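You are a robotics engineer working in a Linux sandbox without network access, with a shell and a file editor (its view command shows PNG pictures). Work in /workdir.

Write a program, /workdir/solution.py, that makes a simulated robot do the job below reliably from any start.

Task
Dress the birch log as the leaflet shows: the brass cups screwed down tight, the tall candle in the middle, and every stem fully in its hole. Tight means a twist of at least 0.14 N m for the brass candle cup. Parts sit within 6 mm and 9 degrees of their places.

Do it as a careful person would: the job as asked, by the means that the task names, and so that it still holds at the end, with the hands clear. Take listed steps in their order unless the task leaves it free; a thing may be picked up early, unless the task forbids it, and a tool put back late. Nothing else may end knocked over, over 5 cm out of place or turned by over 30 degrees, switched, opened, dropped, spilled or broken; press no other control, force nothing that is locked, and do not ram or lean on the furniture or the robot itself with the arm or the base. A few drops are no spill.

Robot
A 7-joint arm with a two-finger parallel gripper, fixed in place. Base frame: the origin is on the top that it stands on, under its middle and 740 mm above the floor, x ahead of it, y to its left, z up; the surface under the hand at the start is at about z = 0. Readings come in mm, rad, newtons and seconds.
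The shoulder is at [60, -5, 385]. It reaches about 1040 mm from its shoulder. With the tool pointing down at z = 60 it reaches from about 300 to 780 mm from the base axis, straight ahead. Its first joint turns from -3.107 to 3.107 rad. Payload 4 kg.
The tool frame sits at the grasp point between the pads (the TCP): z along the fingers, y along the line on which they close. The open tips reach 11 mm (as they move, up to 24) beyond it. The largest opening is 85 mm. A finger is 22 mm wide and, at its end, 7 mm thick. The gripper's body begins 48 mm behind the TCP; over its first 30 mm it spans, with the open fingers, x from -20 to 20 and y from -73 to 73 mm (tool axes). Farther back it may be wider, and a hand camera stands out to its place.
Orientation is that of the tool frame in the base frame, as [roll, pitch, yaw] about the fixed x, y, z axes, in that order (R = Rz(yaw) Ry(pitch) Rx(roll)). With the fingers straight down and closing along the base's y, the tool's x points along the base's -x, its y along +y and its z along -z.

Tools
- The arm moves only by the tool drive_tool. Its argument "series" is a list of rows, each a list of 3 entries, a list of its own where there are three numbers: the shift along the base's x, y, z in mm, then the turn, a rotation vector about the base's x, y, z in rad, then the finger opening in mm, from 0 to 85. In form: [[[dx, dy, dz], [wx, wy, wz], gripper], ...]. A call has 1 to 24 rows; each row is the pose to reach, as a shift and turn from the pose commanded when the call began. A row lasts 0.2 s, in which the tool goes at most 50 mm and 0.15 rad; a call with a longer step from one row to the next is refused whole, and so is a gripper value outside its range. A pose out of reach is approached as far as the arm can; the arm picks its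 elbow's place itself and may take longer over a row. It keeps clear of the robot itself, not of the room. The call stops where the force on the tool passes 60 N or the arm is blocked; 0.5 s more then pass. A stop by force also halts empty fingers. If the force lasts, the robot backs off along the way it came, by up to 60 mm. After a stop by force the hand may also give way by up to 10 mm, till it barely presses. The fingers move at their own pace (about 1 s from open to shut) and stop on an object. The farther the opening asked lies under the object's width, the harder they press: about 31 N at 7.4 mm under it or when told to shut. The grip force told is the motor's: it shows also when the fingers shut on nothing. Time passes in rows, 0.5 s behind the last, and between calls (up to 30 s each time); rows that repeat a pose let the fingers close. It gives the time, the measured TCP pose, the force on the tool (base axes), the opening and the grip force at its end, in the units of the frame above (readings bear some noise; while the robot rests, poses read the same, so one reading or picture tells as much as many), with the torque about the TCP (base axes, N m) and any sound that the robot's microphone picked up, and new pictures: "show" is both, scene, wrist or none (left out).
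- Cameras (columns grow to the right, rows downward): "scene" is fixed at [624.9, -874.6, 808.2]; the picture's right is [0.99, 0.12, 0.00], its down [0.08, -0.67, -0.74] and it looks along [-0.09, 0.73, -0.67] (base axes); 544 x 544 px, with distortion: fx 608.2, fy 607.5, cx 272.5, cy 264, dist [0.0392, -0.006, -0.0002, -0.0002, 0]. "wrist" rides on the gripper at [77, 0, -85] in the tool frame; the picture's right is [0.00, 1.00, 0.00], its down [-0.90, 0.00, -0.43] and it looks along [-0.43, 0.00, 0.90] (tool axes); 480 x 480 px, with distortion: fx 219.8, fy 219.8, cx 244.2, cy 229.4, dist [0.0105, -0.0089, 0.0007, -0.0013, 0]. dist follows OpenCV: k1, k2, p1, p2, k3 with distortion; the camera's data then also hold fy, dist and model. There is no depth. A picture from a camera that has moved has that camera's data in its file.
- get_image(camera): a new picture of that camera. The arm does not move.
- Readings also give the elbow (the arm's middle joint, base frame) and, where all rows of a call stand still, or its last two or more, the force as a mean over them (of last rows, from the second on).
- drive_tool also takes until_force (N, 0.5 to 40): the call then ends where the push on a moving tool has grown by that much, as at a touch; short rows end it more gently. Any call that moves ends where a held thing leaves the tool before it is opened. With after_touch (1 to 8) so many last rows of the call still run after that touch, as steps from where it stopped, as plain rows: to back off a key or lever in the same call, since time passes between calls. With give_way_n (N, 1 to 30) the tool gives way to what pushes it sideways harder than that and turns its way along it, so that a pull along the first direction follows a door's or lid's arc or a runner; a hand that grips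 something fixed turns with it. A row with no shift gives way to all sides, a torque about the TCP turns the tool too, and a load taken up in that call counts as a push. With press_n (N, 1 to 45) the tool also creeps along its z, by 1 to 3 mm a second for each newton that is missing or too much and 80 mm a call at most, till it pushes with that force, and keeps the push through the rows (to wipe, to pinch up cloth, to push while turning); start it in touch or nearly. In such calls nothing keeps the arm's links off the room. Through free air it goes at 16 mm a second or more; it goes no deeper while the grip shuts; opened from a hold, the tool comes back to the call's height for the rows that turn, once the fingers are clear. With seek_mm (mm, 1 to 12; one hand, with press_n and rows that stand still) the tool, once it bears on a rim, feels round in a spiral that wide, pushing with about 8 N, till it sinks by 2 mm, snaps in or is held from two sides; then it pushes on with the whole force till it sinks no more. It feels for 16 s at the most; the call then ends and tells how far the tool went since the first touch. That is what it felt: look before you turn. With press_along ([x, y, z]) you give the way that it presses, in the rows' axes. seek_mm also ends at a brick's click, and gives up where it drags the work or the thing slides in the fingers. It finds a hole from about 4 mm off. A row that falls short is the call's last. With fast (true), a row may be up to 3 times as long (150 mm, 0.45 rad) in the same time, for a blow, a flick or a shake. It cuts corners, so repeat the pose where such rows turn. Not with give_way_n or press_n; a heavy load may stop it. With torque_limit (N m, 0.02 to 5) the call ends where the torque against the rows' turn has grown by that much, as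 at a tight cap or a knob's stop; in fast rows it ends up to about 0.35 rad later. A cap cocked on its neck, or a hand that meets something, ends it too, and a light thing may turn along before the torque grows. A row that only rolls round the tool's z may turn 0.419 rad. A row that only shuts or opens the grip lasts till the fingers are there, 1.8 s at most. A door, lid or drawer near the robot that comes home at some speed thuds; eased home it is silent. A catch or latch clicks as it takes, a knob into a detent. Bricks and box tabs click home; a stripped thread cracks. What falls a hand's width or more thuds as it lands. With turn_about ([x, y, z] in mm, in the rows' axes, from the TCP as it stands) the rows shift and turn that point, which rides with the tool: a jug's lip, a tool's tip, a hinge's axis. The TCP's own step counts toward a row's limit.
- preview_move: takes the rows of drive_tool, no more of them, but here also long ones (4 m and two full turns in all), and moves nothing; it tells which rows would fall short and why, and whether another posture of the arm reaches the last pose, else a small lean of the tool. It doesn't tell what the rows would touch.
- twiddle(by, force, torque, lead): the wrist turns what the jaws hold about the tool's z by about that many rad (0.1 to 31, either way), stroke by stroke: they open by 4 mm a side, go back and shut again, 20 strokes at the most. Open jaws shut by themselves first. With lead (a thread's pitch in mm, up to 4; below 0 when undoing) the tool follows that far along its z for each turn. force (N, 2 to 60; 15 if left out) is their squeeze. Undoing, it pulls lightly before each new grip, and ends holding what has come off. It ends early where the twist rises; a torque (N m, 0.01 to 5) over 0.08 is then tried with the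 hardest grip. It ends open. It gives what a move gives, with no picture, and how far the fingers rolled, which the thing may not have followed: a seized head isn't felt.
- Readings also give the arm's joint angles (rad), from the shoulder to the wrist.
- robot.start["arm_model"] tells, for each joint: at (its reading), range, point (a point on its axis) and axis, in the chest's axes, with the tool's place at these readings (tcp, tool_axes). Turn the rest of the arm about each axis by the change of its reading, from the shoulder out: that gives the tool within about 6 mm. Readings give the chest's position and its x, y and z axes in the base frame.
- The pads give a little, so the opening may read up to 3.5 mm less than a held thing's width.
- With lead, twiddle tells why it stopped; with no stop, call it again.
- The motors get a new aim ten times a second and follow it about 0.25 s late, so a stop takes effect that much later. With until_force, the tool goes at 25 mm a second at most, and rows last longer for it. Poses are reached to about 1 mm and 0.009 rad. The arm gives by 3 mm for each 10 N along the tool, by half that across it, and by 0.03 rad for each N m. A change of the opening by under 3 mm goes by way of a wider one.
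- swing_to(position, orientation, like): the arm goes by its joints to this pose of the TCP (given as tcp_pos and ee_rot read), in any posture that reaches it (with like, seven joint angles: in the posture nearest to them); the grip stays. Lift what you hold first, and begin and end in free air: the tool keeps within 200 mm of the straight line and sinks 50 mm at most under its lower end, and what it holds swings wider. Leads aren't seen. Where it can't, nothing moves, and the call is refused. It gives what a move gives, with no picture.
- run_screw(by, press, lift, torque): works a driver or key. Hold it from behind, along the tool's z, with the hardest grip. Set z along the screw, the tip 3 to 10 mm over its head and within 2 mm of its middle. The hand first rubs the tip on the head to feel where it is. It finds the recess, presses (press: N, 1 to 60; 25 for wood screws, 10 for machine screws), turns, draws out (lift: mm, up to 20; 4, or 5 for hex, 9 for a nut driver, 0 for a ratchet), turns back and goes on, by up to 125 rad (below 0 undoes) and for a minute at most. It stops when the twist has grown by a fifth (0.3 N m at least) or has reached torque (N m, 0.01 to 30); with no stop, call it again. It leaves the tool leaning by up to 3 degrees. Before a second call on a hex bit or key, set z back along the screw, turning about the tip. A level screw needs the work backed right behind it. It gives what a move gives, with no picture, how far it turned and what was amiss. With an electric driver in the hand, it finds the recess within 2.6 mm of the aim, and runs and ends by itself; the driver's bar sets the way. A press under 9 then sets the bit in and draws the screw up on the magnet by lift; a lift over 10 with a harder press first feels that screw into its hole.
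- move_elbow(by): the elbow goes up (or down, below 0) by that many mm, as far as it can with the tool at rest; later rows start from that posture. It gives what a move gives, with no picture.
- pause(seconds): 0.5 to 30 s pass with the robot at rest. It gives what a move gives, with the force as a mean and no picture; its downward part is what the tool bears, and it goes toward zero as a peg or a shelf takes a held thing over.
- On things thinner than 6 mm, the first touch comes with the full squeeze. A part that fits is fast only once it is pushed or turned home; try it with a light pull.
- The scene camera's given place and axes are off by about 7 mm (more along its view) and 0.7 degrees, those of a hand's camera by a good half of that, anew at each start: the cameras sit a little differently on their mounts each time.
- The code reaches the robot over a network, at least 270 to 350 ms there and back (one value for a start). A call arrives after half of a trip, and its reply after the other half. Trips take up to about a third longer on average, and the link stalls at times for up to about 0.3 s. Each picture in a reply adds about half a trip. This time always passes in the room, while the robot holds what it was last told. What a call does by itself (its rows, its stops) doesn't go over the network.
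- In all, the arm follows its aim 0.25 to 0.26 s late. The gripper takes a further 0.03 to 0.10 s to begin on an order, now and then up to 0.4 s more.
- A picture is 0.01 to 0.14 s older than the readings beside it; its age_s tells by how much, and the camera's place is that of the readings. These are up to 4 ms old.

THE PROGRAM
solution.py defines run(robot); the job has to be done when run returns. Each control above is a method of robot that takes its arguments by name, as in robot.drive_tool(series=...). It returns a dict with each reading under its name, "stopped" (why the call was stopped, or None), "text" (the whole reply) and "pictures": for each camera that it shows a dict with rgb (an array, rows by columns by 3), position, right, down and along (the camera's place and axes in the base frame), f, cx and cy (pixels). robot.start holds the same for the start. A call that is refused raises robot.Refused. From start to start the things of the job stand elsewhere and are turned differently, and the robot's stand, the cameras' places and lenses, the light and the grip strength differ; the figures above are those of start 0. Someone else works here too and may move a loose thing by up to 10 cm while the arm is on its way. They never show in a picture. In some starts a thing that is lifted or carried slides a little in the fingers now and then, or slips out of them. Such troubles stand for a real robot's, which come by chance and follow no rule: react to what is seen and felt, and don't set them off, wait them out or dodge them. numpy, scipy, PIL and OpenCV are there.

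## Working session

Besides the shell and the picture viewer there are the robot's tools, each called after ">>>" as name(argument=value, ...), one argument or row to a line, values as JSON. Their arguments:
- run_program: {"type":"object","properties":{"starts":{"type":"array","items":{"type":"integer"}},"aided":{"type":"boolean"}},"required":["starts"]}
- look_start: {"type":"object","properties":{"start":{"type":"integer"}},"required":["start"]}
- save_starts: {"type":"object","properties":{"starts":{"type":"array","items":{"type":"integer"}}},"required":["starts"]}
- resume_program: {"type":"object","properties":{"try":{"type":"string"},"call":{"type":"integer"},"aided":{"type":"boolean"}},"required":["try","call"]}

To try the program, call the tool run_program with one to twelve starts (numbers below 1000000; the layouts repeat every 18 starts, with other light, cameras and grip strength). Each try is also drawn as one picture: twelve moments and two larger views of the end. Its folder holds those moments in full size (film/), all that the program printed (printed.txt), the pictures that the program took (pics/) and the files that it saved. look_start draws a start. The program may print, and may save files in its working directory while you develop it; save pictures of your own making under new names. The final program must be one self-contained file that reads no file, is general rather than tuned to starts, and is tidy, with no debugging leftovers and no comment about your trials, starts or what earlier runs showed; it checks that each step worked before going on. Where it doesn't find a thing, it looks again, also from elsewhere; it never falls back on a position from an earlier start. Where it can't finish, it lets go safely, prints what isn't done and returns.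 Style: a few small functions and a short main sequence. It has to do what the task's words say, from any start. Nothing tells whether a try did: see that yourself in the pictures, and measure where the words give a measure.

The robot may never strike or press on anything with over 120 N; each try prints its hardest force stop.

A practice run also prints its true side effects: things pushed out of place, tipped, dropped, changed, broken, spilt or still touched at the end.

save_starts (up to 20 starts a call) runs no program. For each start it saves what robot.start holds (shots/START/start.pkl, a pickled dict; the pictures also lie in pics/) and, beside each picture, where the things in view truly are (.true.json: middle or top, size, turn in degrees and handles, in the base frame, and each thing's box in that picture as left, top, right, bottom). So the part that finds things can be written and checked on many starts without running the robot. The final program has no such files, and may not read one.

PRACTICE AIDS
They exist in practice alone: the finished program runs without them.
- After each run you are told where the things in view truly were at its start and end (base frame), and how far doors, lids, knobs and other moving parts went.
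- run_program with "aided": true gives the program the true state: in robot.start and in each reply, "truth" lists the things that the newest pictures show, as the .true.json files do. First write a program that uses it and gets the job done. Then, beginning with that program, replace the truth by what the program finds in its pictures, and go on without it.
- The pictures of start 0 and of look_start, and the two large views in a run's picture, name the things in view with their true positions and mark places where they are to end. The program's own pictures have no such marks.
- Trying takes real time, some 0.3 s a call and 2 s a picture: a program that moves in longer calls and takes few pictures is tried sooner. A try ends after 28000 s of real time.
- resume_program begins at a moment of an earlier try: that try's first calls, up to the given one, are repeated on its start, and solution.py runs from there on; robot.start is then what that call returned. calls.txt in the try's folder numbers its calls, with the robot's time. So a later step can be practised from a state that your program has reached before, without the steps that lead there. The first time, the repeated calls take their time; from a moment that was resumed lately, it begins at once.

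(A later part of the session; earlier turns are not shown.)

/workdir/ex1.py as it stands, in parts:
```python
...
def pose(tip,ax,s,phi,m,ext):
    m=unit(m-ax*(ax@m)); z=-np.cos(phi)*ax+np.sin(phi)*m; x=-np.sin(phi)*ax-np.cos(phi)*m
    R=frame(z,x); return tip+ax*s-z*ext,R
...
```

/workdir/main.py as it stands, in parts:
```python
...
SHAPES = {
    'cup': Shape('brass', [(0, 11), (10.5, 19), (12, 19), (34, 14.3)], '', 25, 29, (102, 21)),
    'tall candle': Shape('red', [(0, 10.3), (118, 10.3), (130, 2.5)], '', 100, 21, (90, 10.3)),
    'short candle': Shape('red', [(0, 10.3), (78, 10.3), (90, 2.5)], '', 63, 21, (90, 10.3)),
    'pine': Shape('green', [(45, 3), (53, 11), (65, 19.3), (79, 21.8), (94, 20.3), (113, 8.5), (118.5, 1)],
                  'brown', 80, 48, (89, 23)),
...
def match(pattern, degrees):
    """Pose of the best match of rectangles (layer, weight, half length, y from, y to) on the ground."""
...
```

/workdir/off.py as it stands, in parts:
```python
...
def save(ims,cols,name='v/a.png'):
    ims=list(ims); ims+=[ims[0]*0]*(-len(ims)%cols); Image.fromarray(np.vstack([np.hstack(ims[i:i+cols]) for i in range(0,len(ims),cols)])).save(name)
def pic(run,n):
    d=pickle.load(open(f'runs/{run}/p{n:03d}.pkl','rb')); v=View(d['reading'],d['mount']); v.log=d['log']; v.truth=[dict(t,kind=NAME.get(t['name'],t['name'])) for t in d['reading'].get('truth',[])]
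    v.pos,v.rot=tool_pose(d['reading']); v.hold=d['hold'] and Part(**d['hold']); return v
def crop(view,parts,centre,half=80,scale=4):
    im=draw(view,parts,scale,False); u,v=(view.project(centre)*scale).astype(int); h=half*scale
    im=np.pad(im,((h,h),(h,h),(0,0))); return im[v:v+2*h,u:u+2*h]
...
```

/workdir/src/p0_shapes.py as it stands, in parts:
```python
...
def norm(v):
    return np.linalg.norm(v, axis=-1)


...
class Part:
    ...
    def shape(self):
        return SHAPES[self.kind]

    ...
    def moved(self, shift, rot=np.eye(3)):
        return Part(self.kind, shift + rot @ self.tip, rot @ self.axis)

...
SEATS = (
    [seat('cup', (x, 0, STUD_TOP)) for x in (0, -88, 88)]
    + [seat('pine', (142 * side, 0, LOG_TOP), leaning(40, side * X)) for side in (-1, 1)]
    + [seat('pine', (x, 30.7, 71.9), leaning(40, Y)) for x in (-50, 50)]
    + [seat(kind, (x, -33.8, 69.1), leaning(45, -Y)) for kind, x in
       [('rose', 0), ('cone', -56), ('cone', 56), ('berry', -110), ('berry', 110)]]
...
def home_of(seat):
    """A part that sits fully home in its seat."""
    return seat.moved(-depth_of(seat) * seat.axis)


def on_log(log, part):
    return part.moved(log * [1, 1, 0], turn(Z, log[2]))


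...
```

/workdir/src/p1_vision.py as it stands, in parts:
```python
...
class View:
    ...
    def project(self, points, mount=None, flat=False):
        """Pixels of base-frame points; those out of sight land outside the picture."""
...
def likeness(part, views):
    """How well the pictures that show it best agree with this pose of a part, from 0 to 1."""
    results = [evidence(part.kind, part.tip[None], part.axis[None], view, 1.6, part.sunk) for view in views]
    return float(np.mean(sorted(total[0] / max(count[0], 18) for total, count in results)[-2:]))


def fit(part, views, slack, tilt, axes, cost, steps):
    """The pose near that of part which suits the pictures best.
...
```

```bash
cd /workdir && cat > lg.sh <<'E'
#!/bin/bash
# lg.sh run [from to] : compact log
awk -v a=${2:-0} -v b=${3:-99999} '$1>=a && $1<=b' runs/$1/log.txt | grep -v "twiddle stop: None" | sed 's/drive_tool stop: stopped in row \([0-9]*\): the force on the tool changed[^F]*F/touch r\1 F/;s/measure_hold/mh/;s/choose_grip/cg/;s/look_closely/lc/;s/aligned target/at/;s/ mid\[/ [/;s/skew/sk/;s/ \[\]$//;s/ c[0-9]* p/ p/;s/  */ /g;s/TRUE up.side.out/T/;s/ ======//' | cut -c1-120
E
./lg.sh 019_start32 985 1275 | grep -v survey; echo; ./lg.sh 019_start30 870 900
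```

```text
 989 p86 fit_log [-0.7,0.5] -0.0 q 0.78 n 40
 989 p86 mh 0.76 [-9.6,-1.1,13.0] ang73 sk-1 e[-3.0,-0.4,4.3] tilt32+8 yaw-22
 991 p86 bring_to score 5.4 gap 60 lean 34 yz 0.11
 998 p86 advance depth 10.1
 998 p86 touch r10 F [0.0, 1.4, 0.0] z 132.1 gap 45.7
1001 p86 touch r4 F [-1.1, 1.1, -0.5] z 132.2 gap 45.7
1003 p86 press_home 6.0 of 22.9
1009 p87 fit_log [-0.4,0.4] 0.0 q 0.86 n 139
1009 p87 mh 0.69 [-10.0,-0.5,12.4] ang73 sk-0 e[-2.6,-0.4,3.4] tilt63+10 yaw-7
1015 p88 fit_log [-0.3,0.0] -0.0 q 0.80 n 38
1015 p88 mh 0.75 [-9.8,-1.0,12.9] ang73 sk-1 e[-3.0,-0.8,3.9] tilt31+9 yaw-22
1018 p88 bring_to score 5.4 gap 60 lean 34 yz 0.11
1018 p88 touch r2 F [0.1, -0.4, 0.1] z 146.8 gap 45.7
1019 p88 !!! FAILED something is in the way
1035 p88 touch r14 F [-0.2, 0.3, 0.1] z 32.5 gap 45.7
1042 p88 set_down [133.4,456.5,18.0]
1089 p101 fit_log [-0.3,0.4] 0.0 q 0.69 n 1943
1089 p101 cg pine [805.3,-199.2,23.6] 5.9 [0.0,0.0,10.4] ang60 sk-0 gap72.0 lean27 
1131 p104 lc 0.88 e[-0.4,0.6,-1.5] tilt89-2 yaw+0
1131 p104 cg pine [807.1,-199.5,23.6] 6.1 [0.0,0.0,10.4] ang60 sk-0 gap72.0 lean26 
1142 p107 at e[-0.4,1.2,-0.9] tilt89-0 yaw-0
1154 p107 clasp True asked 42.5 gap 46.7 F 15.7
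1158 p107 take [-0.2,0.0,10.7] ang60 sk-0
1163 p108 fit_log [-0.4,0.6] 0.0 q 0.86 n 139
1163 p108 mh 0.74 [0.2,0.5,10.7] ang60 sk1 e[-0.3,0.5,-0.1] tilt60-0 yaw-0
1168 p109 fit_log [-0.3,0.1] 0.1 q 0.84 n 46
1168 p109 mh 0.76 [0.8,1.0,11.0] ang60 sk1 e[0.1,0.3,0.6] tilt41-1 yaw-11
1170 p109 bring_to score 6.2 gap 60 lean 21 yz 0.12
1177 p109 advance depth 8.4
1180 p109 touch r9 F [-0.1, 0.7, -0.4] z 125.2 gap 46.7
1183 p109 touch r3 F [0.9, 1.8, 0.3] z 125.0 gap 46.7
1185 p109 press_home 19.9 of 24.6
1199 p112 fit_log [-0.5,0.4] 0.0 q 0.84 n 414
1199 p112 seated pine seat3 fit out -0.7 like 0.85 T [0.2,0.1,0.0] tilt 41
1199 p112 cg pine [126.6,457.0,23.6] 2.6 [0.0,0.0,10.4] ang70 sk-0 gap72.0 lean17 
1213 p115 lc 0.93 e[-0.2,1.0,-0.2] tilt89-2 yaw-1
1213 p115 cg pine [126.8,457.5,23.6] 2.7 [0.0,0.0,10.4] ang70 sk-0 gap72.0 lean17 
1225 p118 at e[0.2,1.1,0.2] tilt89-0 yaw-1
1236 p118 clasp True asked 42.5 gap 45.7 F 11.7
1241 p118 take [0.2,-0.0,10.0] ang70 sk-0
1249 p118 elbow 54 52.0
1251 p119 fit_log [-0.3,0.4] 0.0 q 0.86 n 140
1251 p119 mh 0.85 [-6.5,-1.1,12.9] ang71 sk-2 e[2.1,-0.5,2.8] tilt71-0 yaw-20
1256 p120 fit_log [-0.2,0.6] 0.1 q 0.85 n 39
1256 p120 mh 0.81 [-9.2,-0.5,15.8] ang86 sk-1 e[0.3,-0.7,2.1] tilt40+15 yaw-32
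1263 p121 fit_log [0.4,-0.1] 0.1 q 0.77 n 22
1263 p121 mh 0.79 [-8.9,-0.5,15.9] ang86 sk-1 e[0.5,-0.7,1.8] tilt27+13 yaw-26
1265 p121 bring_to score 4.8 gap 60 lean 49 yz -0.23
1265 p121 touch r2 F [0.2, 1.3, 0.4] z 147.9 gap 45.7
1267 p121 !!! FAILED something is in the way

 872 p77 clasp True asked 42.5 gap 47.2 F 14.2
 876 p77 take [0.4,0.0,11.7] ang70 sk0
 885 p78 fit_log [-0.1,-0.2] 0.4 q 0.71 n 155
 885 p78 mh 0.88 [0.2,-0.3,11.8] ang70 sk-0 e[1.1,-0.8,-0.4] tilt69+1 yaw-0
 891 p79 fit_log [-0.4,-0.5] 0.3 q 0.77 n 35
 891 p79 mh 0.86 [0.5,-0.8,12.2] ang79 sk0 e[1.8,-0.2,-2.4] tilt39+9 yaw+11
 893 p79 bring_to score 5.4 gap 60 lean 34 yz -0.22
 893 p79 touch r2 F [0.2, 0.8, 0.7] z 152.9 gap 47.2
 895 p79 !!! FAILED something is in the way
```

```bash
cd /workdir && for s in 32 18 30 20; do ls runs/019_start$s/p[0-9]*.pkl | sed -n '1p;$p' | xargs -n1 basename | tr '\n' ' '; done; echo; ./lg.sh 019_start32 940 985 | grep -v fit_log; echo; ./lg.sh 019_start18 320 356 | grep -v fit_log; echo ...; ./lg.sh 019_start18 920 1830 | grep -v "fit_log\|survey\|elbow\| cg \| lc "
```

```text
p001.pkl p118.pkl p001.pkl p453.pkl p001.pkl p584.pkl p001.pkl p278.pkl 
 940 p81 mh 0.71 [-2.2,-1.6,12.6] ang56 sk-1 e[2.1,-1.3,8.6] tilt42-6 yaw-23
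 942 p81 bring_to score 6.2 gap 60 lean 21 yz 0.11
 948 p81 advance depth 9.0
 948 p81 touch r8 F [-0.2, 0.0, 0.1] z 136.1 gap 45.3
 951 p81 touch r4 F [-0.2, 0.1, -0.1] z 135.9 gap 45.3
 952 p81 touch r4 F [1.2, -0.4, 0.3] z 135.2 gap 45.3
 954 p81 press_home 8.1 of 24.0
 960 p82 mh 0.63 [-1.4,-1.6,12.4] ang56 sk-1 e[3.0,-1.5,8.9] tilt64-8 yaw-8
 965 p83 mh 0.76 [-9.9,-1.6,12.7] ang73 sk-1 e[-2.9,-0.8,4.1] tilt47+10 yaw-15
 971 p84 mh 0.73 [-9.5,-0.8,12.9] ang73 sk0 e[-3.0,-0.5,4.1] tilt30+10 yaw-21
 974 p84 bring_to score 5.4 gap 60 lean 34 yz 0.10
 977 p84 touch r4 F [0.1, 0.1, 0.4] z 146.8 gap 45.3
 978 p84 advance depth -6.3
 984 p85 mh 0.74 [-10.4,-0.9,12.3] ang73 sk-0 e[-3.4,-0.1,5.0] tilt64+9 yaw-7

 330 p36 lc 0.96 e[-1.2,-0.6,-0.0] tilt0+0 yaw+0
 330 p36 cg cup [139.8,479.4,25.0] 6.5 [0.0,0.0,14.8] ang0 sk-0 gap53.0 lean0 
 342 p39 at e[-0.9,-0.7,-0.0] tilt0+0 yaw+0
 352 p39 clasp True asked 23.5 gap 29.4 F 15.7
 352 p39 drive_tool stop: stopped in row 6: the held thing left the tool; the commanded pose is F [-1.1, -0.3, -0.6] z 7
 354 p39 !!! FAILED the cup slipped out of the fingers
...
 948 p96 !!! FAILED the pine is not where it was
1044 p115 at e[0.0,-1.9,0.3] tilt89-1 yaw+2
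1054 p115 clasp True asked 42.5 gap 45.8 F 9.2
1058 p115 take [-0.3,0.0,11.1] ang105 sk-0
1071 p115 touch r7 F [-1.1, -0.7, 0.0] z 36.0 gap 45.8
1077 p115 set_down [133.6,457.3,25.5]
1100 p121 at e[-0.1,-0.5,0.2] tilt89+0 yaw+1
1109 p121 clasp True asked 42.5 gap 46.1 F 8.8
1113 p121 take [0.4,0.0,10.7] ang70 sk0
1118 p122 mh 0.82 [-2.6,0.7,13.5] ang65 sk1 e[2.6,0.0,4.3] tilt69-4 yaw+21
1124 p123 mh 0.75 [-3.0,0.4,13.3] ang65 sk1 e[1.8,0.5,3.6] tilt44-4 yaw+37
1126 p123 bring_to score 5.7 gap 60 lean 25 yz 0.01
1131 p123 advance depth 7.2
1138 p123 press_home 26.7 of 25.8
1155 p126 seated pine seat4 fit out -2.3 like 0.14 T [-45.0,4.8,-23.4] tilt 147
1155 p126 !!! FAILED the pine is not in its place
1263 p145 at e[-0.8,0.0,-0.7] tilt89+0 yaw+6
1273 p145 clasp True asked 42.5 gap 46.5 F 10.6
1277 p145 take [0.3,0.0,11.0] ang-105 sk-0
1299 p145 touch r10 F [1.4, -0.1, 0.1] z 34.5 gap 46.3
1305 p145 set_down [132.6,456.6,24.2]
1334 p151 at e[-0.8,-0.9,0.4] tilt89+0 yaw+3
1343 p151 clasp True asked 42.5 gap 46.1 F 8.4
1347 p151 take [-0.8,0.0,10.6] ang70 sk0
1353 p152 mh 0.92 [0.2,0.1,10.7] ang71 sk0 e[-0.1,-0.3,-0.6] tilt70+1 yaw+55
1358 p153 mh 0.63 [-0.6,0.1,14.8] ang86 sk-0 e[0.5,0.3,-0.8] tilt39+14 yaw+101
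1365 p154 mh 0.70 [-1.9,-1.3,14.8] ang86 sk-2 e[-1.3,-0.5,-1.1] tilt25+14 yaw+93
1367 p154 bring_to score 4.5 gap 60 lean 49 yz -0.22
1367 p154 touch r2 F [0.9, -0.5, 0.5] z 160.0 gap 46.1
1368 p154 !!! FAILED something is in the way
1384 p154 touch r10 F [-0.7, -0.5, 0.4] z 37.6 gap 46.1
1391 p154 set_down [132.3,457.1,22.7]
1498 p173 at e[-0.3,-1.5,0.6] tilt89+1 yaw+4
1507 p173 clasp True asked 42.5 gap 47.0 F 11.1
1509 p173 HEARD thud
1509 p173 drive_tool stop: stopped in row 8: the held thing left the tool; the commanded pose is F [-0.4, -1.0, 0.2] z 1
1511 p173 !!! FAILED the pine slipped out of the fingers
1619 p192 at e[-0.2,-1.2,0.3] tilt89+0 yaw+1
1628 p192 clasp True asked 42.5 gap 47.2 F 11.2
1632 p192 take [-0.4,0.0,10.4] ang70 sk-0
1640 p193 mh 0.93 [0.2,-0.3,10.2] ang70 sk-0 e[-0.2,0.1,-1.1] tilt70+0 yaw+27
1646 p194 mh 0.81 [0.6,-0.2,11.5] ang80 sk-1 e[0.3,-0.8,-1.1] tilt39+9 yaw+70
1648 p194 bring_to score 5.3 gap 60 lean 39 yz -0.32
1648 p194 touch r2 F [-0.7, 0.2, 0.7] z 151.5 gap 46.8
1650 p194 !!! FAILED something is in the way
1666 p194 touch r8 F [-0.3, 1.1, -0.4] z 35.9 gap 46.8
1672 p194 set_down [133.0,456.5,24.8]
1697 p200 at e[-0.1,-0.4,0.1] tilt89-1 yaw+1
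1706 p200 clasp True asked 42.5 gap 46.0 F 7.5
1710 p200 take [0.3,0.0,10.2] ang70 sk0
1720 p201 mh 0.73 [1.3,0.3,10.4] ang70 sk-1 e[0.8,-0.2,-0.0] tilt71-1 yaw+18
1725 p202 mh 0.90 [1.7,-1.6,10.6] ang70 sk-1 e[1.3,-0.9,0.8] tilt40+0 yaw+11
1727 p202 bring_to score 5.0 gap 60 lean 38 yz 0.31
1733 p202 advance depth 8.5
1736 p202 touch r10 F [-0.4, 0.3, -0.1] z 121.6 gap 46.0
1739 p202 touch r4 F [0.9, 0.4, 0.3] z 121.7 gap 46.0
1741 p202 press_home 19.0 of 24.5
1756 p205 seated pine seat5 fit out 2.2 like 0.83 T [-2.5,-0.2,1.4] tilt 43
1806 p211 at e[0.0,-0.2,-0.3] tilt99-1 yaw+3
1815 p211 clasp True asked 42.5 gap 56.9 F 29.8
1819 p211 take [0.6,0.0,19.5] ang135 sk50
1823 p211 HEARD thud
1823 p211 drive_tool stop: stopped in row 10: the held thing left the tool; the commanded pose is F [0.7, -0.2, -0.1] z 
1826 p211 !!! FAILED the pine slipped out of the fingers
```

```bash
cd /workdir && cat > holds.py <<'E'
import sys,os,re
from off import *
def true_hold(v,near):
    T=[t for t in v.truth if t['kind']==v.hold.kind]
    if not T: return None
    t=min(T,key=lambda t:norm(np.array(t['centre'])-v.pos)); c=v.rot.T@(t['centre']-v.pos)
    A=np.radians(np.arange(near-35,near+35,.25)); ax=-np.stack([np.sin(A),0*A,np.cos(A)],-1); tilt=np.degrees(np.arccos((ax@v.rot.T)[:,2]))
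    k=np.argmin(abs(tilt-t['tilt'])+.02*abs(np.degrees(A)-near)); sens=abs(np.gradient(tilt)[k])*4
    return Part(v.hold.kind,c-ax[k]*t['size'][2]/2,ax[k]),sens
def ang(h): return np.degrees(np.arctan2(-h.axis[0],-h.axis[2]))
def episodes(run):
    E=[]
    for l in open(f'runs/{run}/log.txt'):
        w=l.split()
        if len(w)>4 and w[3]=='take': E.append([])
        if len(w)>4 and w[3]=='measure_hold' and os.path.exists(f'runs/{run}/p{int(w[2][1:]):03d}.pkl'): E[-1].append(int(w[2][1:]))
    return [e for e in E if e]
if __name__=='__main__':
  for run in sys.argv[1:]:
    for e in episodes(run):
        vs=[pic(run,n) for n in e[:4]]; h0=vs[0].hold; out=[]; big=False
        for v in vs:
            r=true_hold(v,ang(h0))
            if r is None: continue
            d=r[0].middle-h0.middle; da=ang(r[0])-ang(h0); big|=norm(d)>3.2 or (abs(da)>4 and r[1]>.6)
            out.append('(%.0f,%.0f,%.0f %+.0f%s)'%(*d,da,'' if r[1]>.6 else '?'))
        print(run[-2:],e[0],h0.kind[:5],'%.0f'%ang(h0),'F%.0f'%vs[0].reading['gripper_force'],' '.join(out)) if big else print('.',end='')
E
OMP_NUM_THREADS=1 python3 holds.py 019_start{32,18,30,20} 018_start{5,7,10,14} 2>&1 | tail -40
```

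```text
.................t7 136 cone 50 F2 (-0,-0,3 +1) (-1,0,2 +1) (-1,-1,3 +3)
..................10 186 rose 30 F19 (6,-2,-9 +35) (6,-5,-8 +35)
..........
```

```bash
cd /workdir && ./lg.sh 019_start30 1680 2130 | grep -v "fit_log\|survey\|elbow\| lc \|touch" | head -42;  grep -h "seated" runs/019_start*/log.txt | awk '{k=$5; if(k=="tall"||k=="short")k="candle"; for(i=1;i<=NF;i++){if($i=="out")o=$(i+1); if($i=="like")l=$(i+1); if($i=="up/side/out"){split($(i+1),a,/[\[\],]/); t=a[4]}}; if (t*t<100) s[k]=s[k] sprintf(" %.0f/%.0f",o-t,l*10)} END{for(k in s) print k,s[k]}'
```

```text
1682 p171 mh 0.77 [2.2,1.2,11.8] ang46 sk-0 e[1.2,0.2,1.3] tilt44-4 yaw-4
1685 p171 bring_to score 6.0 gap 60 lean 15 yz 0.22
1691 p171 advance depth 3.0
1697 p172 mh 0.69 [2.3,1.4,13.6] ang34 sk-2 e[-2.0,1.7,5.2] tilt51-16 yaw+6
1702 p173 mh 0.70 [2.4,0.7,13.4] ang34 sk-1 e[-2.2,0.9,6.3] tilt55-15 yaw-0
1704 p173 bring_to score 6.2 gap 60 lean 8 yz 0.12
1712 p173 advance depth 7.1
1717 p173 press_home 10.3 of 25.9
1723 p174 mh 0.70 [2.3,1.4,13.5] ang34 sk-2 e[-1.7,2.0,6.2] tilt51-17 yaw+8
1727 p175 mh 0.70 [2.0,1.1,13.5] ang34 sk-1 e[-2.7,1.3,6.3] tilt56-16 yaw-1
1729 p175 bring_to score 6.1 gap 60 lean 8 yz 0.12
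1736 p175 advance depth 10.4
1745 p175 press_home 11.6 of 22.6
1758 p178 seated pine seat6 fit out -3.4 like 0.18 T [-39.9,-12.3,-31.2] tilt 132
1758 p178 !!! FAILED the pine is not in its place
1802 p191 cg pine [438.0,327.1,35.3] -2.0 [0.0,0.0,10.4] ang105 sk-0 gap72.0 lean27 MOVE
1848 p194 cg pine [437.9,327.5,36.0] -2.0 [0.0,0.0,10.4] ang105 sk-0 gap72.0 lean26 MOVE
1862 p197 at e[-0.4,-0.3,1.0] tilt132-2 yaw-90
1873 p197 clasp True asked 42.5 gap 46.4 F 11.2
1877 p197 take [0.8,0.0,11.7] ang105 sk0
1899 p197 set_down [-133.0,454.9,25.6]
1899 p197 cg pine [-133.0,454.9,25.6] 3.4 [0.0,0.0,10.4] ang70 sk-0 gap72.0 lean18 
1912 p200 cg pine [-136.2,454.4,23.6] 3.3 [0.0,0.0,10.4] ang70 sk-0 gap72.0 lean18 
1925 p203 at e[-0.0,0.1,-0.0] tilt89+1 yaw+177
1936 p203 clasp True asked 42.5 gap 46.0 F 9.7
1940 p203 take [0.3,-0.0,10.3] ang70 sk-0
1950 p204 mh 0.76 [-2.1,-0.3,19.6] ang79 sk-1 e[-1.8,-0.3,7.4] tilt69+10 yaw+125
1956 p205 mh 0.83 [-1.2,0.3,19.5] ang79 sk0 e[-2.2,0.3,5.5] tilt31+9 yaw+85
1959 p205 bring_to score 5.1 gap 60 lean 42 yz 0.21
1966 p205 advance depth 0.7
1972 p206 mh 0.79 [-1.8,-0.5,19.7] ang79 sk-1 e[-1.6,0.2,6.7] tilt69+9 yaw+125
1978 p207 mh 0.78 [-1.8,-1.4,19.3] ang79 sk-1 e[-1.3,-0.0,6.9] tilt31+9 yaw+85
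1980 p207 bring_to score 5.1 gap 60 lean 42 yz 0.21
1985 p207 advance depth 0.4
1991 p208 mh 0.75 [-1.9,0.1,19.7] ang78 sk-1 e[-2.0,0.1,5.7] tilt69+9 yaw+125
1998 p209 mh 0.83 [-1.4,-0.2,19.7] ang79 sk-1 e[-1.7,-0.3,6.7] tilt31+9 yaw+85
2001 p209 bring_to score 5.1 gap 60 lean 42 yz 0.21
2007 p209 advance depth 2.8
2014 p210 mh 0.74 [-2.1,-0.7,19.6] ang79 sk-1 e[-2.3,-0.6,7.7] tilt69+10 yaw+125
2020 p211 mh 0.78 [-1.6,0.4,19.6] ang79 sk0 e[-1.3,-0.1,7.0] tilt31+9 yaw+86
2022 p211 bring_to score 5.1 gap 60 lean 42 yz 0.21
2027 p211 advance depth 0.5
rose  2/7 6/6 4/6 3/6 5/6 3/6 3/6 3/6 -1/7 1/7 2/7 6/5 4/6 4/6 6/5 4/5 4/6 5/5 6/4 4/6 4/5 6/5 4/6 4/6 1/8 2/5
pine  -0/9 1/8 -0/9 -0/9 1/8 2/8 1/9 1/9 -1/9 0/9 2/8 1/9 -1/9 2/8 3/9 3/8 3/8 2/8 1/9 -0/9 -4/7 1/8 0/9 3/8 4/8 1/8 0/8 -1/8 -2/9 0/8 0/8 1/9 0/8 -1/8 -0/8
berry  1/9 0/9 -0/9 2/9 -0/10 -1/10 1/10 0/10 -0/10 0/9 -0/9 1/10 -1/10 0/10 1/10 1/10
candle  -2/10 -2/10 -2/10 -1/10 -2/9 -2/10 -2/10 -4/10 -4/10 -2/10 -3/10 -3/10 -3/10 -3/9 -2/9 -0/10 -2/9 -1/9 -4/10 -4/10 -4/10 -3/10 -3/10 -3/10
cone  1/9 1/9 1/9 2/9 1/9 0/9 1/9 1/9 1/9 1/9 1/9 1/9 1/9 1/9 -0/9 -0/9
cup  0/9 0/10 0/9 2/6 1/6 0/6 -0/9 -0/9 -0/10 -1/6 1/6 0/6 2/9 -1/10 -0/9 0/6 0/6 0/6 -0/9 -0/9 0/9 1/6 1/6 1/6
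```

```bash
cd /workdir && for r in runs/01[89]_start*; do echo -n "$r $(ls $r/p[0-9]*.pkl | wc -l)/$(tail -1 $r/log.txt | awk '{print $3}'); "; done; echo; ls runs/019_start30/p[0-9]*.pkl | sed 's/.*\/p//;s/.pkl//' | tr '\n' ' ' | cut -c1-700; du -sh runs/019_start30
```

```text
runs/018_start10 220/p220; runs/018_start14 139/p139; runs/018_start5 154/p154; runs/018_start7 342/p342; runs/019_start18 414/p453; runs/019_start20 240/p278; runs/019_start30 458/p584; runs/019_start32 93/p327; 
001 002 003 004 005 006 007 008 009 010 011 012 013 014 015 016 017 018 019 020 021 022 025 026 027 028 029 030 031 032 033 034 035 036 037 038 041 042 043 044 045 046 047 048 049 050 051 052 053 054 055 058 059 060 061 062 063 064 065 066 069 070 071 072 073 074 075 076 077 080 081 082 083 084 085 086 087 088 089 090 091 092 093 094 095 096 097 098 107 108 109 110 111 112 113 114 115 116 117 118 119 120 121 122 123 124 125 134 135 136 137 138 139 140 141 142 143 144 145 146 147 148 151 152 153 154 155 156 157 158 159 160 161 162 163 164 165 176 177 178 179 180 181 182 183 184 185 186 187 188 189 190 191 192 193 194 195 196 197 198 199 200 201 202 203 220 221 222 223 224 225 226 227 228 229 
305M	runs/019_start30
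```

```bash
cd /workdir && ls -la runs/019_start30 | sed -n '4,8p;24,31p'; grep -n " p2[2-5] " runs/019_start30/log.txt | cut -c1-110; python3 -c "
from off import *
for n in (21,22,25): v=pic('019_start30',n); print(n,v.pos,v.hold,v.reading['t'],list(v.reading.keys()))" | cut -c1-420
```

```text
-rw-r--r--  1 agent agent  62501 Jan  1  1970 calls.txt
-rw-r--r--  1 agent agent  69336 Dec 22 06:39 log.txt
-rw-r--r--  1 agent agent 694632 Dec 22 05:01 p001.pkl
-rw-r--r--  1 agent agent 694632 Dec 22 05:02 p002.pkl
-rw-r--r--  1 agent agent 694632 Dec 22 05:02 p003.pkl
-rw-r--r--  1 agent agent 694685 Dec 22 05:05 p019.pkl
-rw-r--r--  1 agent agent 694685 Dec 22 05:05 p020.pkl
-rw-r--r--  1 agent agent 694685 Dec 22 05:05 p021.pkl
-rw-r--r--  1 agent agent 694685 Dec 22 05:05 p022.pkl
-rw-r--r--  1 agent agent 694685 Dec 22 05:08 p025.pkl
-rw-r--r--  1 agent agent 694685 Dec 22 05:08 p026.pkl
-rw-r--r--  1 agent agent 694685 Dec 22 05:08 p027.pkl
-rw-r--r--  1 agent agent 694685 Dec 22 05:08 p028.pkl
9: 118 c55 p22 aligned target e[-0.0,-0.3,-0.0] tilt0+0 yaw+0
10: 127 c58 p22 clasp True asked 23.5 gap 29.4 F 22.3
11: 131 c60 p22 take mid[-0.6,0.0,14.2] ang-0 skew-0
12: 135 c62 p23 fit_log [-0.0,-0.0] 0.1 q 0.49 n 157
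13: 135 c62 p23 measure_hold 0.81 mid[-0.8,-0.2,14.1] ang0 skew-1 e[-1.1,0.8,0.6] tilt0+0 yaw+0
14: 139 c65 p24 fit_log [0.1,-0.2] 0.0 q 0.62 n 127
15: 139 c65 p24 measure_hold 0.91 mid[-0.8,-0.0,14.2] ang-0 skew-0 e[-1.1,0.0,1.0] tilt1-0 yaw+0
16: 141 c66 p24 bring_to score 6.7 gap 41 lean 1 yz -0.01
17: 144 c70 p24     drive_tool stop: stopped in row 13: the force on the tool changed by as much as was ask F 
18: 148 c70 p24 advance depth 5.8
19: 148 c71 p24     twiddle stop: None F [-0.5, -0.7, -0.7] z 116.9 gap 44.4 [('fingers rolled', 7.994)]
20: 182 c72 p24     twiddle stop: None F [0.1, -1.4, -0.2] z 115.7 gap 44.4 [('fingers rolled', 7.994)]
21: 217 c73 p24     twiddle stop: the twist at the wrist rose to the torque asked for F [0.2, 1.0, 0.7] z 116.
21 [183.2 371.  105.5] None 116.3 ['stopped', 'text', 't', 'tcp_pos', 'ee_rot', 'force', 'wrist_torque', 'finger_gap', 'gripper_force', 'joint angles', 'elbow', "joints allow a turn about the tool's z of", 'chest position', 'chest axes', 'truth', 'pictures', 'taken']
22 [189.1 317.6 105.8] None 118.1 ['stopped', 'text', 't', 'tcp_pos', 'ee_rot', 'force', 'wrist_torque', 'finger_gap', 'gripper_force', 'joint angles', 'elbow', "joints allow a turn about the tool's z of", 'chest position', 'chest axes', 'truth', 'pictures', 'taken']
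25 [332.3 250.4 287.7] None 252.0 ['stopped', 'text', 't', 'tcp_pos', 'ee_rot', 'force', 'wrist_torque', 'finger_gap', 'gripper_force', 'joint angles', 'elbow', "joints allow a turn about the tool's z of", 'chest position', 'chest axes', 'truth', 'pictures', 'taken']
```

```bash
cd /workdir && cat > slides.py <<'E'
import sys,re,numpy as np
from main import *
LEN={'pine':123,'cone':93,'berry':85,'rose':85,'cup':34,'tall':130,'short':90}
for run in sys.argv[1:]:
    kind=None; out=[]
    def flush():
        if out and big: print(run[-2:],head,' '.join(out[:7]))
    big=False
    for l in open(f'runs/{run}/log.txt'):
        w=l.split()
        if len(w)<5: continue
        if w[3]=='choose_grip': kind=w[4]
        if w[3]=='clasp': F=w[-1]
        if w[3]=='advance': out.append('a%.0f'%float(w[5]))
        if w[3]=='take':
            flush(); out=[]; big=False; m0=np.array(eval(w[4][3:])); a0=float(w[5][3:]); head='%s %s %.0f F%s'%(w[0],kind,a0,F); k0=kind
        if w[3]=='measure_hold' and 'tilt' in l:
            m=np.array(eval(w[5][3:])); a=float(w[6][3:]); e=np.array(eval(w[8][1:])); t,dt=map(float,re.match(r'tilt(\d+)([-+]\d+)',w[9]).groups())
            if abs(abs(a)-t-dt)>1.6: big|=norm(e)>4; out.append('~e%.0f'%norm(e)) if norm(e)>4 else 0; continue
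            sh=SHAPES[[k for k in SHAPES if k.startswith(k0)][0]]; d=sh.middle-LEN[k0]/2; ax=lambda a:-np.array([np.sin(np.radians(a)),0,np.cos(np.radians(a))])
            tm=m-d*ax(a)-e+d*ax(t); dd=tm-m0; big|=norm(dd)>3.5 or abs(t-a0)>4 or abs(dt)>4
            out.append('(%.0f,%.0f,%.0f %+.0f|%+.0f)'%(*dd,t-a0,dt))
    flush()
E
python3 slides.py 019_start{32,18,30,20} | sed 's/-0\([, |)]\)/0\1/g'
```

```text
32 847 pine 60 F15.7 (2,1,-2 +0|0) ~e4 a4 (2,0,-4 +2|-3) ~e5 a5 (2,0,-4 +2|-3)
32 1241 pine 70 F11.7 (-9,-1,0 +1|0)
32 2193 cone 50 F2.3 (-1,0,2 +5|-4) a9
18 1113 pine 70 F8.8 (-6,1,0 -1|-4) ~e4 a7
18 2691 berry 30 F11.0 (1,-1,1 +1|0) ~e4 a1 (0,-1,1 +1|0) ~e4 a9
30 1040 pine 70 F10.8 (1,0,0 -1|+1) a-6 (0,0,0 -1|+8) a-5 (1,0,0 +0|+7) a-5 (0,0,0 +0|+7)
30 1261 pine 70 F10.1 (1,0,0 +0|+1) a-2 (0,-1,0 +0|+6) a-3 (-1,-1,0 +0|-3) a6 (-1,0,1 +0|-3)
30 1634 pine 50 F10.4 (1,0,1 +1|-5) a2 (0,0,1 +1|-5) a2 (-1,0,0 +0|-4) a3 (0,0,1 +1|-16)
30 1940 pine 70 F9.7 (0,0,-1 -1|+10) ~e6 a1 (0,-1,0 -1|+9) ~e7 a0 (1,0,1 -1|+9)
30 2263 pine 70 F9.7 (0,-1,0 +0|+9) ~e7 a1 (0,0,-1 -1|+10) ~e7 a0 (0,-1,0 -1|+10)
30 2595 pine 70 F10.0 (2,0,0 -1|-3) ~e10 a7 (1,-1,-1 -1|-2) ~e9 a7 (2,0,0 -1|-2)
30 2918 pine 70 F10.2 (0,0,-1 -1|+15) a3 (0,0,-1 -1|+16) a2 (-1,0,-1 -1|+6) ~e12 a1
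20 581 cup 0 F15.9 (-1,0,5 +0|+5) a3
20 2072 tall 0 F15.6 (-1,0,3 +0|+4) ~e5 a9
```

```bash
cd /workdir && cat > t23.py <<'E'
from holds import *
def free(h,v):
    p=fit(h.moved(v.pos,v.rot),[v],(5,1.5,4),(0.08,0.2,0.08),v.rot,lambda *pose: norm(pose[2]),(3.0,1.5,0.8))
    return v.project(np.array([p.tip,p.middle])),likeness(p,[v])
R={}
for run in sys.argv[1:]:
    for e in episodes(run):
        vs=[pic(run,n) for n in e[:2]]; h=vs[0].hold
        if len(vs)<2 or not h.shape.stem: continue
        m=h.moved(vs[0].pos,vs[0].rot); P0=vs[0].project(np.array([m.tip,m.middle])); F=[free(h,v) for v in vs]
        R.setdefault(h.kind,[]).append('%.0f,%.0f/%.0f,%.0f'%(*norm(F[0][0]-P0),*norm(F[1][0]-F[0][0])))
for k in R: print(k,' '.join(R[k]))
E
OMP_NUM_THREADS=1 python3 t23.py 018_start{5,7,10,14}; for r in runs/019_start*; do awk '/choose_grip/{k=$5} / take /{n=0} /advance depth/{a=$6; n++; if(k=="cup") printf "%s %d %.0f\n",k,n,a} /press_home/&&a{printf "%s %d %.0f\n",k,n,a+$5;a=0}' $r/log.txt; done | awk '{s[$1]=s[$1]" "$3 ($2>1?"("$2")":"")} END{for(k in s)print k,s[k]}'
cat > t24.py <<'E'
from off import *
import re
ims=[]
for run in ('019_start18','019_start30','019_start20'):
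    ns=[int(l.split()[2][1:]) for l in open(f'runs/{run}/log.txt') if 'seated rose' in l]
    for n in (ns[0],ns[-1]):
        v=pic(run,n); h=on_log(v.log,home_of(SEATS[7])); ims.append(crop(v,[h],h.middle,45,4))
save(ims,3)
E
python3 t24.py
```

```text
pine 9,4/8,1 15,5/7,3 9,5/1,2 4,3/2,2 3,5/1,5 4,5/1,2 4,5/2,3 6,4/1,1 13,7/5,4 6,5/1,2 4,5/1,1 4,5/1,0 8,4/1,2 4,4/1,3 6,2/4,1 6,6/4,3
rose 19,3/18,3 2,1/0,1 47,5/11,2 5,4/0,2
cone 4,2/12,3 3,5/0,4 2,5/0,2 3,3/27,2 3,4/9,0
berry 6,2/6,0 3,2/1,0 3,2/1,1 2,3/1,3
rose  28 27 28 28
pine  29 34 28 28 28 28 28 28(3) 29(2) 28 23(4) 28 17(4) 22(5) 12(7) 7(7) 10(3) 8(7) 16(8) 28(2) 7(3) 17(5) 16(7) 28 29 28(2) 28
tall  21 16 21 20
berry  23(2) 28 28 27 28(2) 29 28(2) 28
short  21 19 20 18(2) 21 21 21(8) 20
cone  32 32 32 32 29(2) 32 32 33
cup  6 6 6 6 6 3 6 2 4 6 2 6
```

View /workdir/v/a.png

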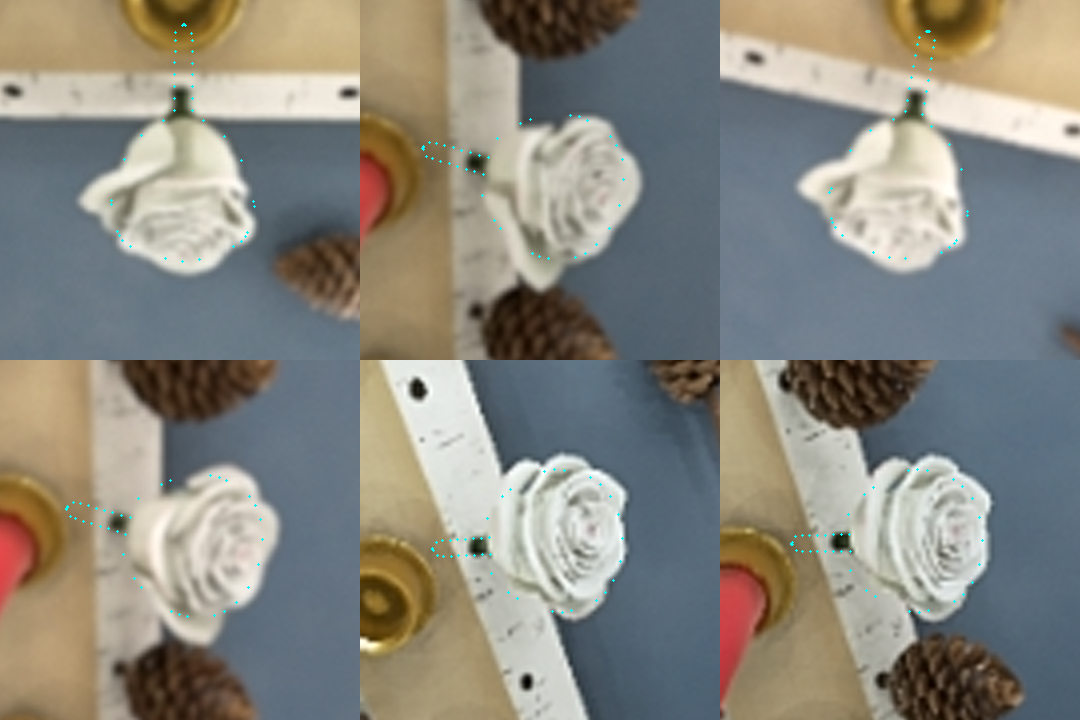

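```bash
cd /workdir && for s in 32 18 30 20; do ./lg.sh 019_start$s | awk -v s=$s '/ cg /{k=$4} / at /{at=$4 $5 $6} / take /{n=0} /fit_log/{fl=$4} / mh /{m=$4" "$5" "$6" "$7" "$8" "$9} /bring_to/{b=$9} /advance/{n++; d=$5} /press_home/&&d!=""{d+=$4} /(fit_log|FAILED)/&&d!=""{ if(k!="cup" && (d<25&&k!="tall"&&k!="short" || d<17) && n==1) print s,$1,k,"d"d,"at",at,"| log",fl0,"|",m0,"lean",b; d=""} {if($0~/ mh /){m0=m;fl0=fl}}'; done; ./lg.sh 019_start30 3900 4500 | awk '/cg short/{f=1} f' | grep "mh\|adv\|fit_log\|press" | cut -d' ' -f3-9 | head -30
```

```text
32 874 pine d4.2 at e[-0.9,1.0,-0.7]tilt89+0yaw-0 | log [0.1,0.2] | 0.71 [1.0,0.2,11.3] ang60 sk1 e[-0.8,0.3,4.4] tilt42-2 lean 21
32 1540 pine d-0.2 at e[-0.4,1.3,-0.8]tilt89-0yaw-0 | log [-0.5,0.4] | 0.82 [1.5,-0.6,15.4] ang70 sk-1 e[0.1,0.2,-0.5] tilt39+1 lean 44
32 2301 berry d0.9 at e[-0.2,0.5,-1.2]tilt77-1yaw-4 | log [-0.1,0.5] | 0.96 [0.5,-0.1,16.4] ang70 sk1 e[1.0,-0.1,2.0] tilt46-1 lean 35
32 2578 short d3.5 at e[0.8,1.2,-0.0]tilt0+0yaw+0 | log [-0.9,1.8] | 0.90 [1.2,-0.4,14.5] ang16 sk-0 e[1.3,-0.9,1.2] tilt4-4 lean 16
18 2717 berry d1.0 at e[-0.9,-0.6,0.5]tilt77-0yaw+3 | log [-0.2,-0.7] | 0.81 [3.9,0.0,15.6] ang30 sk-1 e[4.0,0.2,-1.0] tilt46-1 lean 57
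30 1068 pine d-5.9 at e[-0.3,-0.3,0.4]tilt89+0yaw+0 | log [-0.0,-0.8] | 0.84 [1.5,-1.1,14.0] ang78 sk-1 e[1.8,-0.7,0.4] tilt39+7 lean 34
30 1290 pine d-2.3 at e[-0.2,-0.5,0.3]tilt89+0yaw+1 | log [-0.1,-0.7] | 0.79 [3.1,-1.1,12.7] ang77 sk-1 e[2.1,-0.5,0.9] tilt39+6 lean 34
30 1658 pine d1.9 at e[-0.2,-0.4,0.2]tilt89-0yaw+0 | log [-0.5,-0.5] | 0.78 [2.7,0.8,12.0] ang46 sk-0 e[1.1,0.1,1.3] tilt44-4 lean 15
30 1972 pine d0.7 at e[-0.0,0.1,-0.0]tilt89+1yaw+177 | log [-0.2,-0.8] | 0.83 [-1.2,0.3,19.5] ang79 sk0 e[-2.2,0.3,5.5] tilt31+9 lean 42
30 2294 pine d0.6 at e[-0.5,0.5,-0.2]tilt89+1yaw+177 | log [-0.2,-0.5] | 0.82 [-1.7,-0.8,19.9] ang79 sk-1 e[-1.6,-0.4,6.4] tilt31+9 lean 42
30 2626 pine d6.7 at e[-0.4,-0.3,-0.1]tilt89+1yaw+177 | log [-0.3,-0.0] | 0.76 [3.2,1.4,19.8] ang67 sk0 e[1.8,1.3,9.4] tilt42-2 lean 31
30 2947 pine d2.9 at e[-0.1,-0.3,-0.5]tilt89+1yaw+176 | log [-0.5,-0.0] | 0.75 [-1.4,1.8,15.9] ang85 sk1 e[-1.5,1.5,2.3] tilt25+14 lean 46
30 3448 cone d0.0 at e[0.2,-1.3,1.6]tilt108-2yaw-5 | log [0.6,-0.7] | 0.82 [1.7,0.8,15.9] ang41 sk-0 e[2.3,1.1,-2.0] tilt45+1 lean 58
30 3845 berry d4.8 at e[-0.6,-0.1,-0.5]tilt77+1yaw-3 | log [-0.5,0.5] | 0.98 [-0.5,-0.6,16.8] ang70 sk0 e[0.1,-0.5,0.8] tilt44+1 lean 30
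30 4507 pine d2.9 at e[0.4,0.1,0.4]tilt89+0yaw+177 | log [-1004.0,142.0] | 0.72 [1.8,-0.1,10.3] ang61 sk0 e[0.5,0.0,0.3] tilt38+1 lean 36
20 977 pine d-0.5 at e[0.8,1.7,-1.3]tilt89+1yaw+2 | log [0.8,0.9] | 0.87 [1.1,0.4,15.0] ang61 sk1 e[-0.8,-0.2,-0.8] tilt39+1 lean 30
20 1187 pine d5.0 at e[-0.1,0.1,0.2]tilt89-0yaw+0 | log [0.9,0.4] | 0.86 [1.2,1.5,10.4] ang70 sk2 e[1.4,1.1,0.3] tilt39-1 lean 44
20 2110 tall d15.9 at e[1.1,1.3,-0.0]tilt0+0yaw+0 | log [0.2,0.7] | 0.78 [3.5,-1.0,13.5] ang-4 sk-1 e[3.2,-0.8,-3.5] tilt3-2 lean 4
20 2260 short d3.9 at e[1.0,0.8,-0.0]tilt0+0yaw+0 | log [0.9,1.3] | 0.68 [-0.5,-0.2,13.3] ang-1 sk0 e[1.2,-0.5,0.7] tilt1-1 lean 1
fit_log [-0.4,-0.5] 0.3 q 0.75 n 127
mh 0.70 [-0.2,-0.3,15.0] ang-1 sk-0 e[-0.7,-0.2,0.9] tilt1-0
fit_log [-0.3,-0.7] 0.3 q 0.72 n 123
mh 0.76 [0.4,-0.3,15.2] ang-1 sk-1 e[0.3,-0.4,0.0] tilt2-2
advance depth 9.5
press_home 11.3 of 15.5
fit_log [-0.2,-0.3] 0.3 q 0.66 n 382
fit_log [-0.4,-0.4] 0.3 q 0.65 n 103
mh 0.74 [0.1,0.5,13.5] ang-1 sk-0 e[0.3,1.0,0.6] tilt0+1
fit_log [-0.3,-0.3] 0.2 q 0.62 n 70
mh 0.75 [0.1,-0.2,13.5] ang-1 sk-1 e[0.4,0.3,0.6] tilt1-0
advance depth 8.7
press_home 12.1 of 16.3
fit_log [-0.2,-0.2] 0.2 q 0.50 n 337
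fit_log [-0.3,-0.3] 0.4 q 0.54 n 372
fit_log [-0.2,-0.5] 0.3 q 0.59 n 376
fit_log [-0.3,-0.2] 0.3 q 0.50 n 337
fit_log [-0.2,-0.5] 0.3 q 0.58 n 213
fit_log [-0.1,-0.1] 0.2 q 0.45 n 241
fit_log [-4.6,261.5] 1.8 q 0.01 n 152
fit_log [-4.6,261.5] 1.8 q 0.01 n 152
fit_log [-0.3,-0.4] 0.3 q 0.58 n 368
press_home 0.1 of 8.8
fit_log [-0.3,-0.5] 0.4 q 0.54 n 376
fit_log [-0.4,-0.3] 0.3 q 0.44 n 128
fit_log [184.4,473.1] -78.0 q 0.01 n 96
fit_log [184.3,473.1] -78.0 q 0.00 n 96
mh 0.51 [0.8,-0.7,10.3] ang60 sk-2 e[-0.1,-0.3,0.2] tilt60-0
fit_log [-0.0,-0.4] 0.3 q 0.41 n 101
fit_log [-1004.0,142.0] -11.0 q 0.00 n 90
```

```bash
cd /workdir && cat > t25.py <<'E'
from holds import *
def both(h,v):
    t=h.moved(v.pos,v.rot); tilt=(0.05,0.015,0.05) if h.shape.stem else 0.015
    a=fit(t,[v],(1,1.5,0.7),tilt,v.rot,lambda *p:np.square(p[2]).sum(1),(2.0,0.8))
    b=fit(t,[v],(5,1.5,4),(0.08,0.2,0.08),v.rot,lambda *pose: norm(pose[2]),(3.0,1.5,0.8))
    return likeness(b,[v])-likeness(a,[v])
R={}
for run in sys.argv[1:]:
    for e in episodes(run):
        v=pic(run,e[0]); h=v.hold
        R.setdefault(h.kind[-4:],[]).append([both(h.moved(np.array(d,float)),v) for d in ((0,0,0),(4,0,0),(-8,0,0),(8,0,0),(0,0,-5),(0,0,-9))])
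for k in R:
    a=np.array(R[k]); print(k,len(a),'none:',np.sort(a[:,0])[-4:].round(2),'| median',np.median(a,0).round(2),'min',a.min(0).round(2))
E
OMP_NUM_THREADS=1 python3 t25.py 018_start{5,7,10,14}
```

```text
cup 13 none: [0.03 0.03 0.05 0.05] | median [0.02 0.22 0.75 0.82 0.05 0.46] min [-0.04 -0.03  0.66  0.58  0.    0.4 ]
pine 16 none: [0.04 0.07 0.09 0.17] | median [0.01 0.02 0.33 0.28 0.06 0.07] min [-0.06 -0.05  0.17  0.05 -0.05 -0.19]
rose 4 none: [-0.    0.02  0.14  0.38] | median [0.08 0.09 0.38 0.31 0.15 0.18] min [-0.    0.    0.24  0.22 -0.01  0.03]
cone 5 none: [0.01 0.02 0.03 0.04] | median [0.02 0.01 0.36 0.31 0.05 0.2 ] min [ 0.01  0.01  0.23  0.29 -0.04 -0.01]
erry 4 none: [0.   0.01 0.02 0.07] | median [0.02 0.04 0.37 0.18 0.09 0.31] min [0.   0.   0.28 0.15 0.06 0.08]
ndle 5 none: [0.04 0.06 0.08 0.08] | median [0.06 0.25 0.52 0.46 0.27 0.33] min [0.01 0.17 0.41 0.42 0.23 0.25]
```

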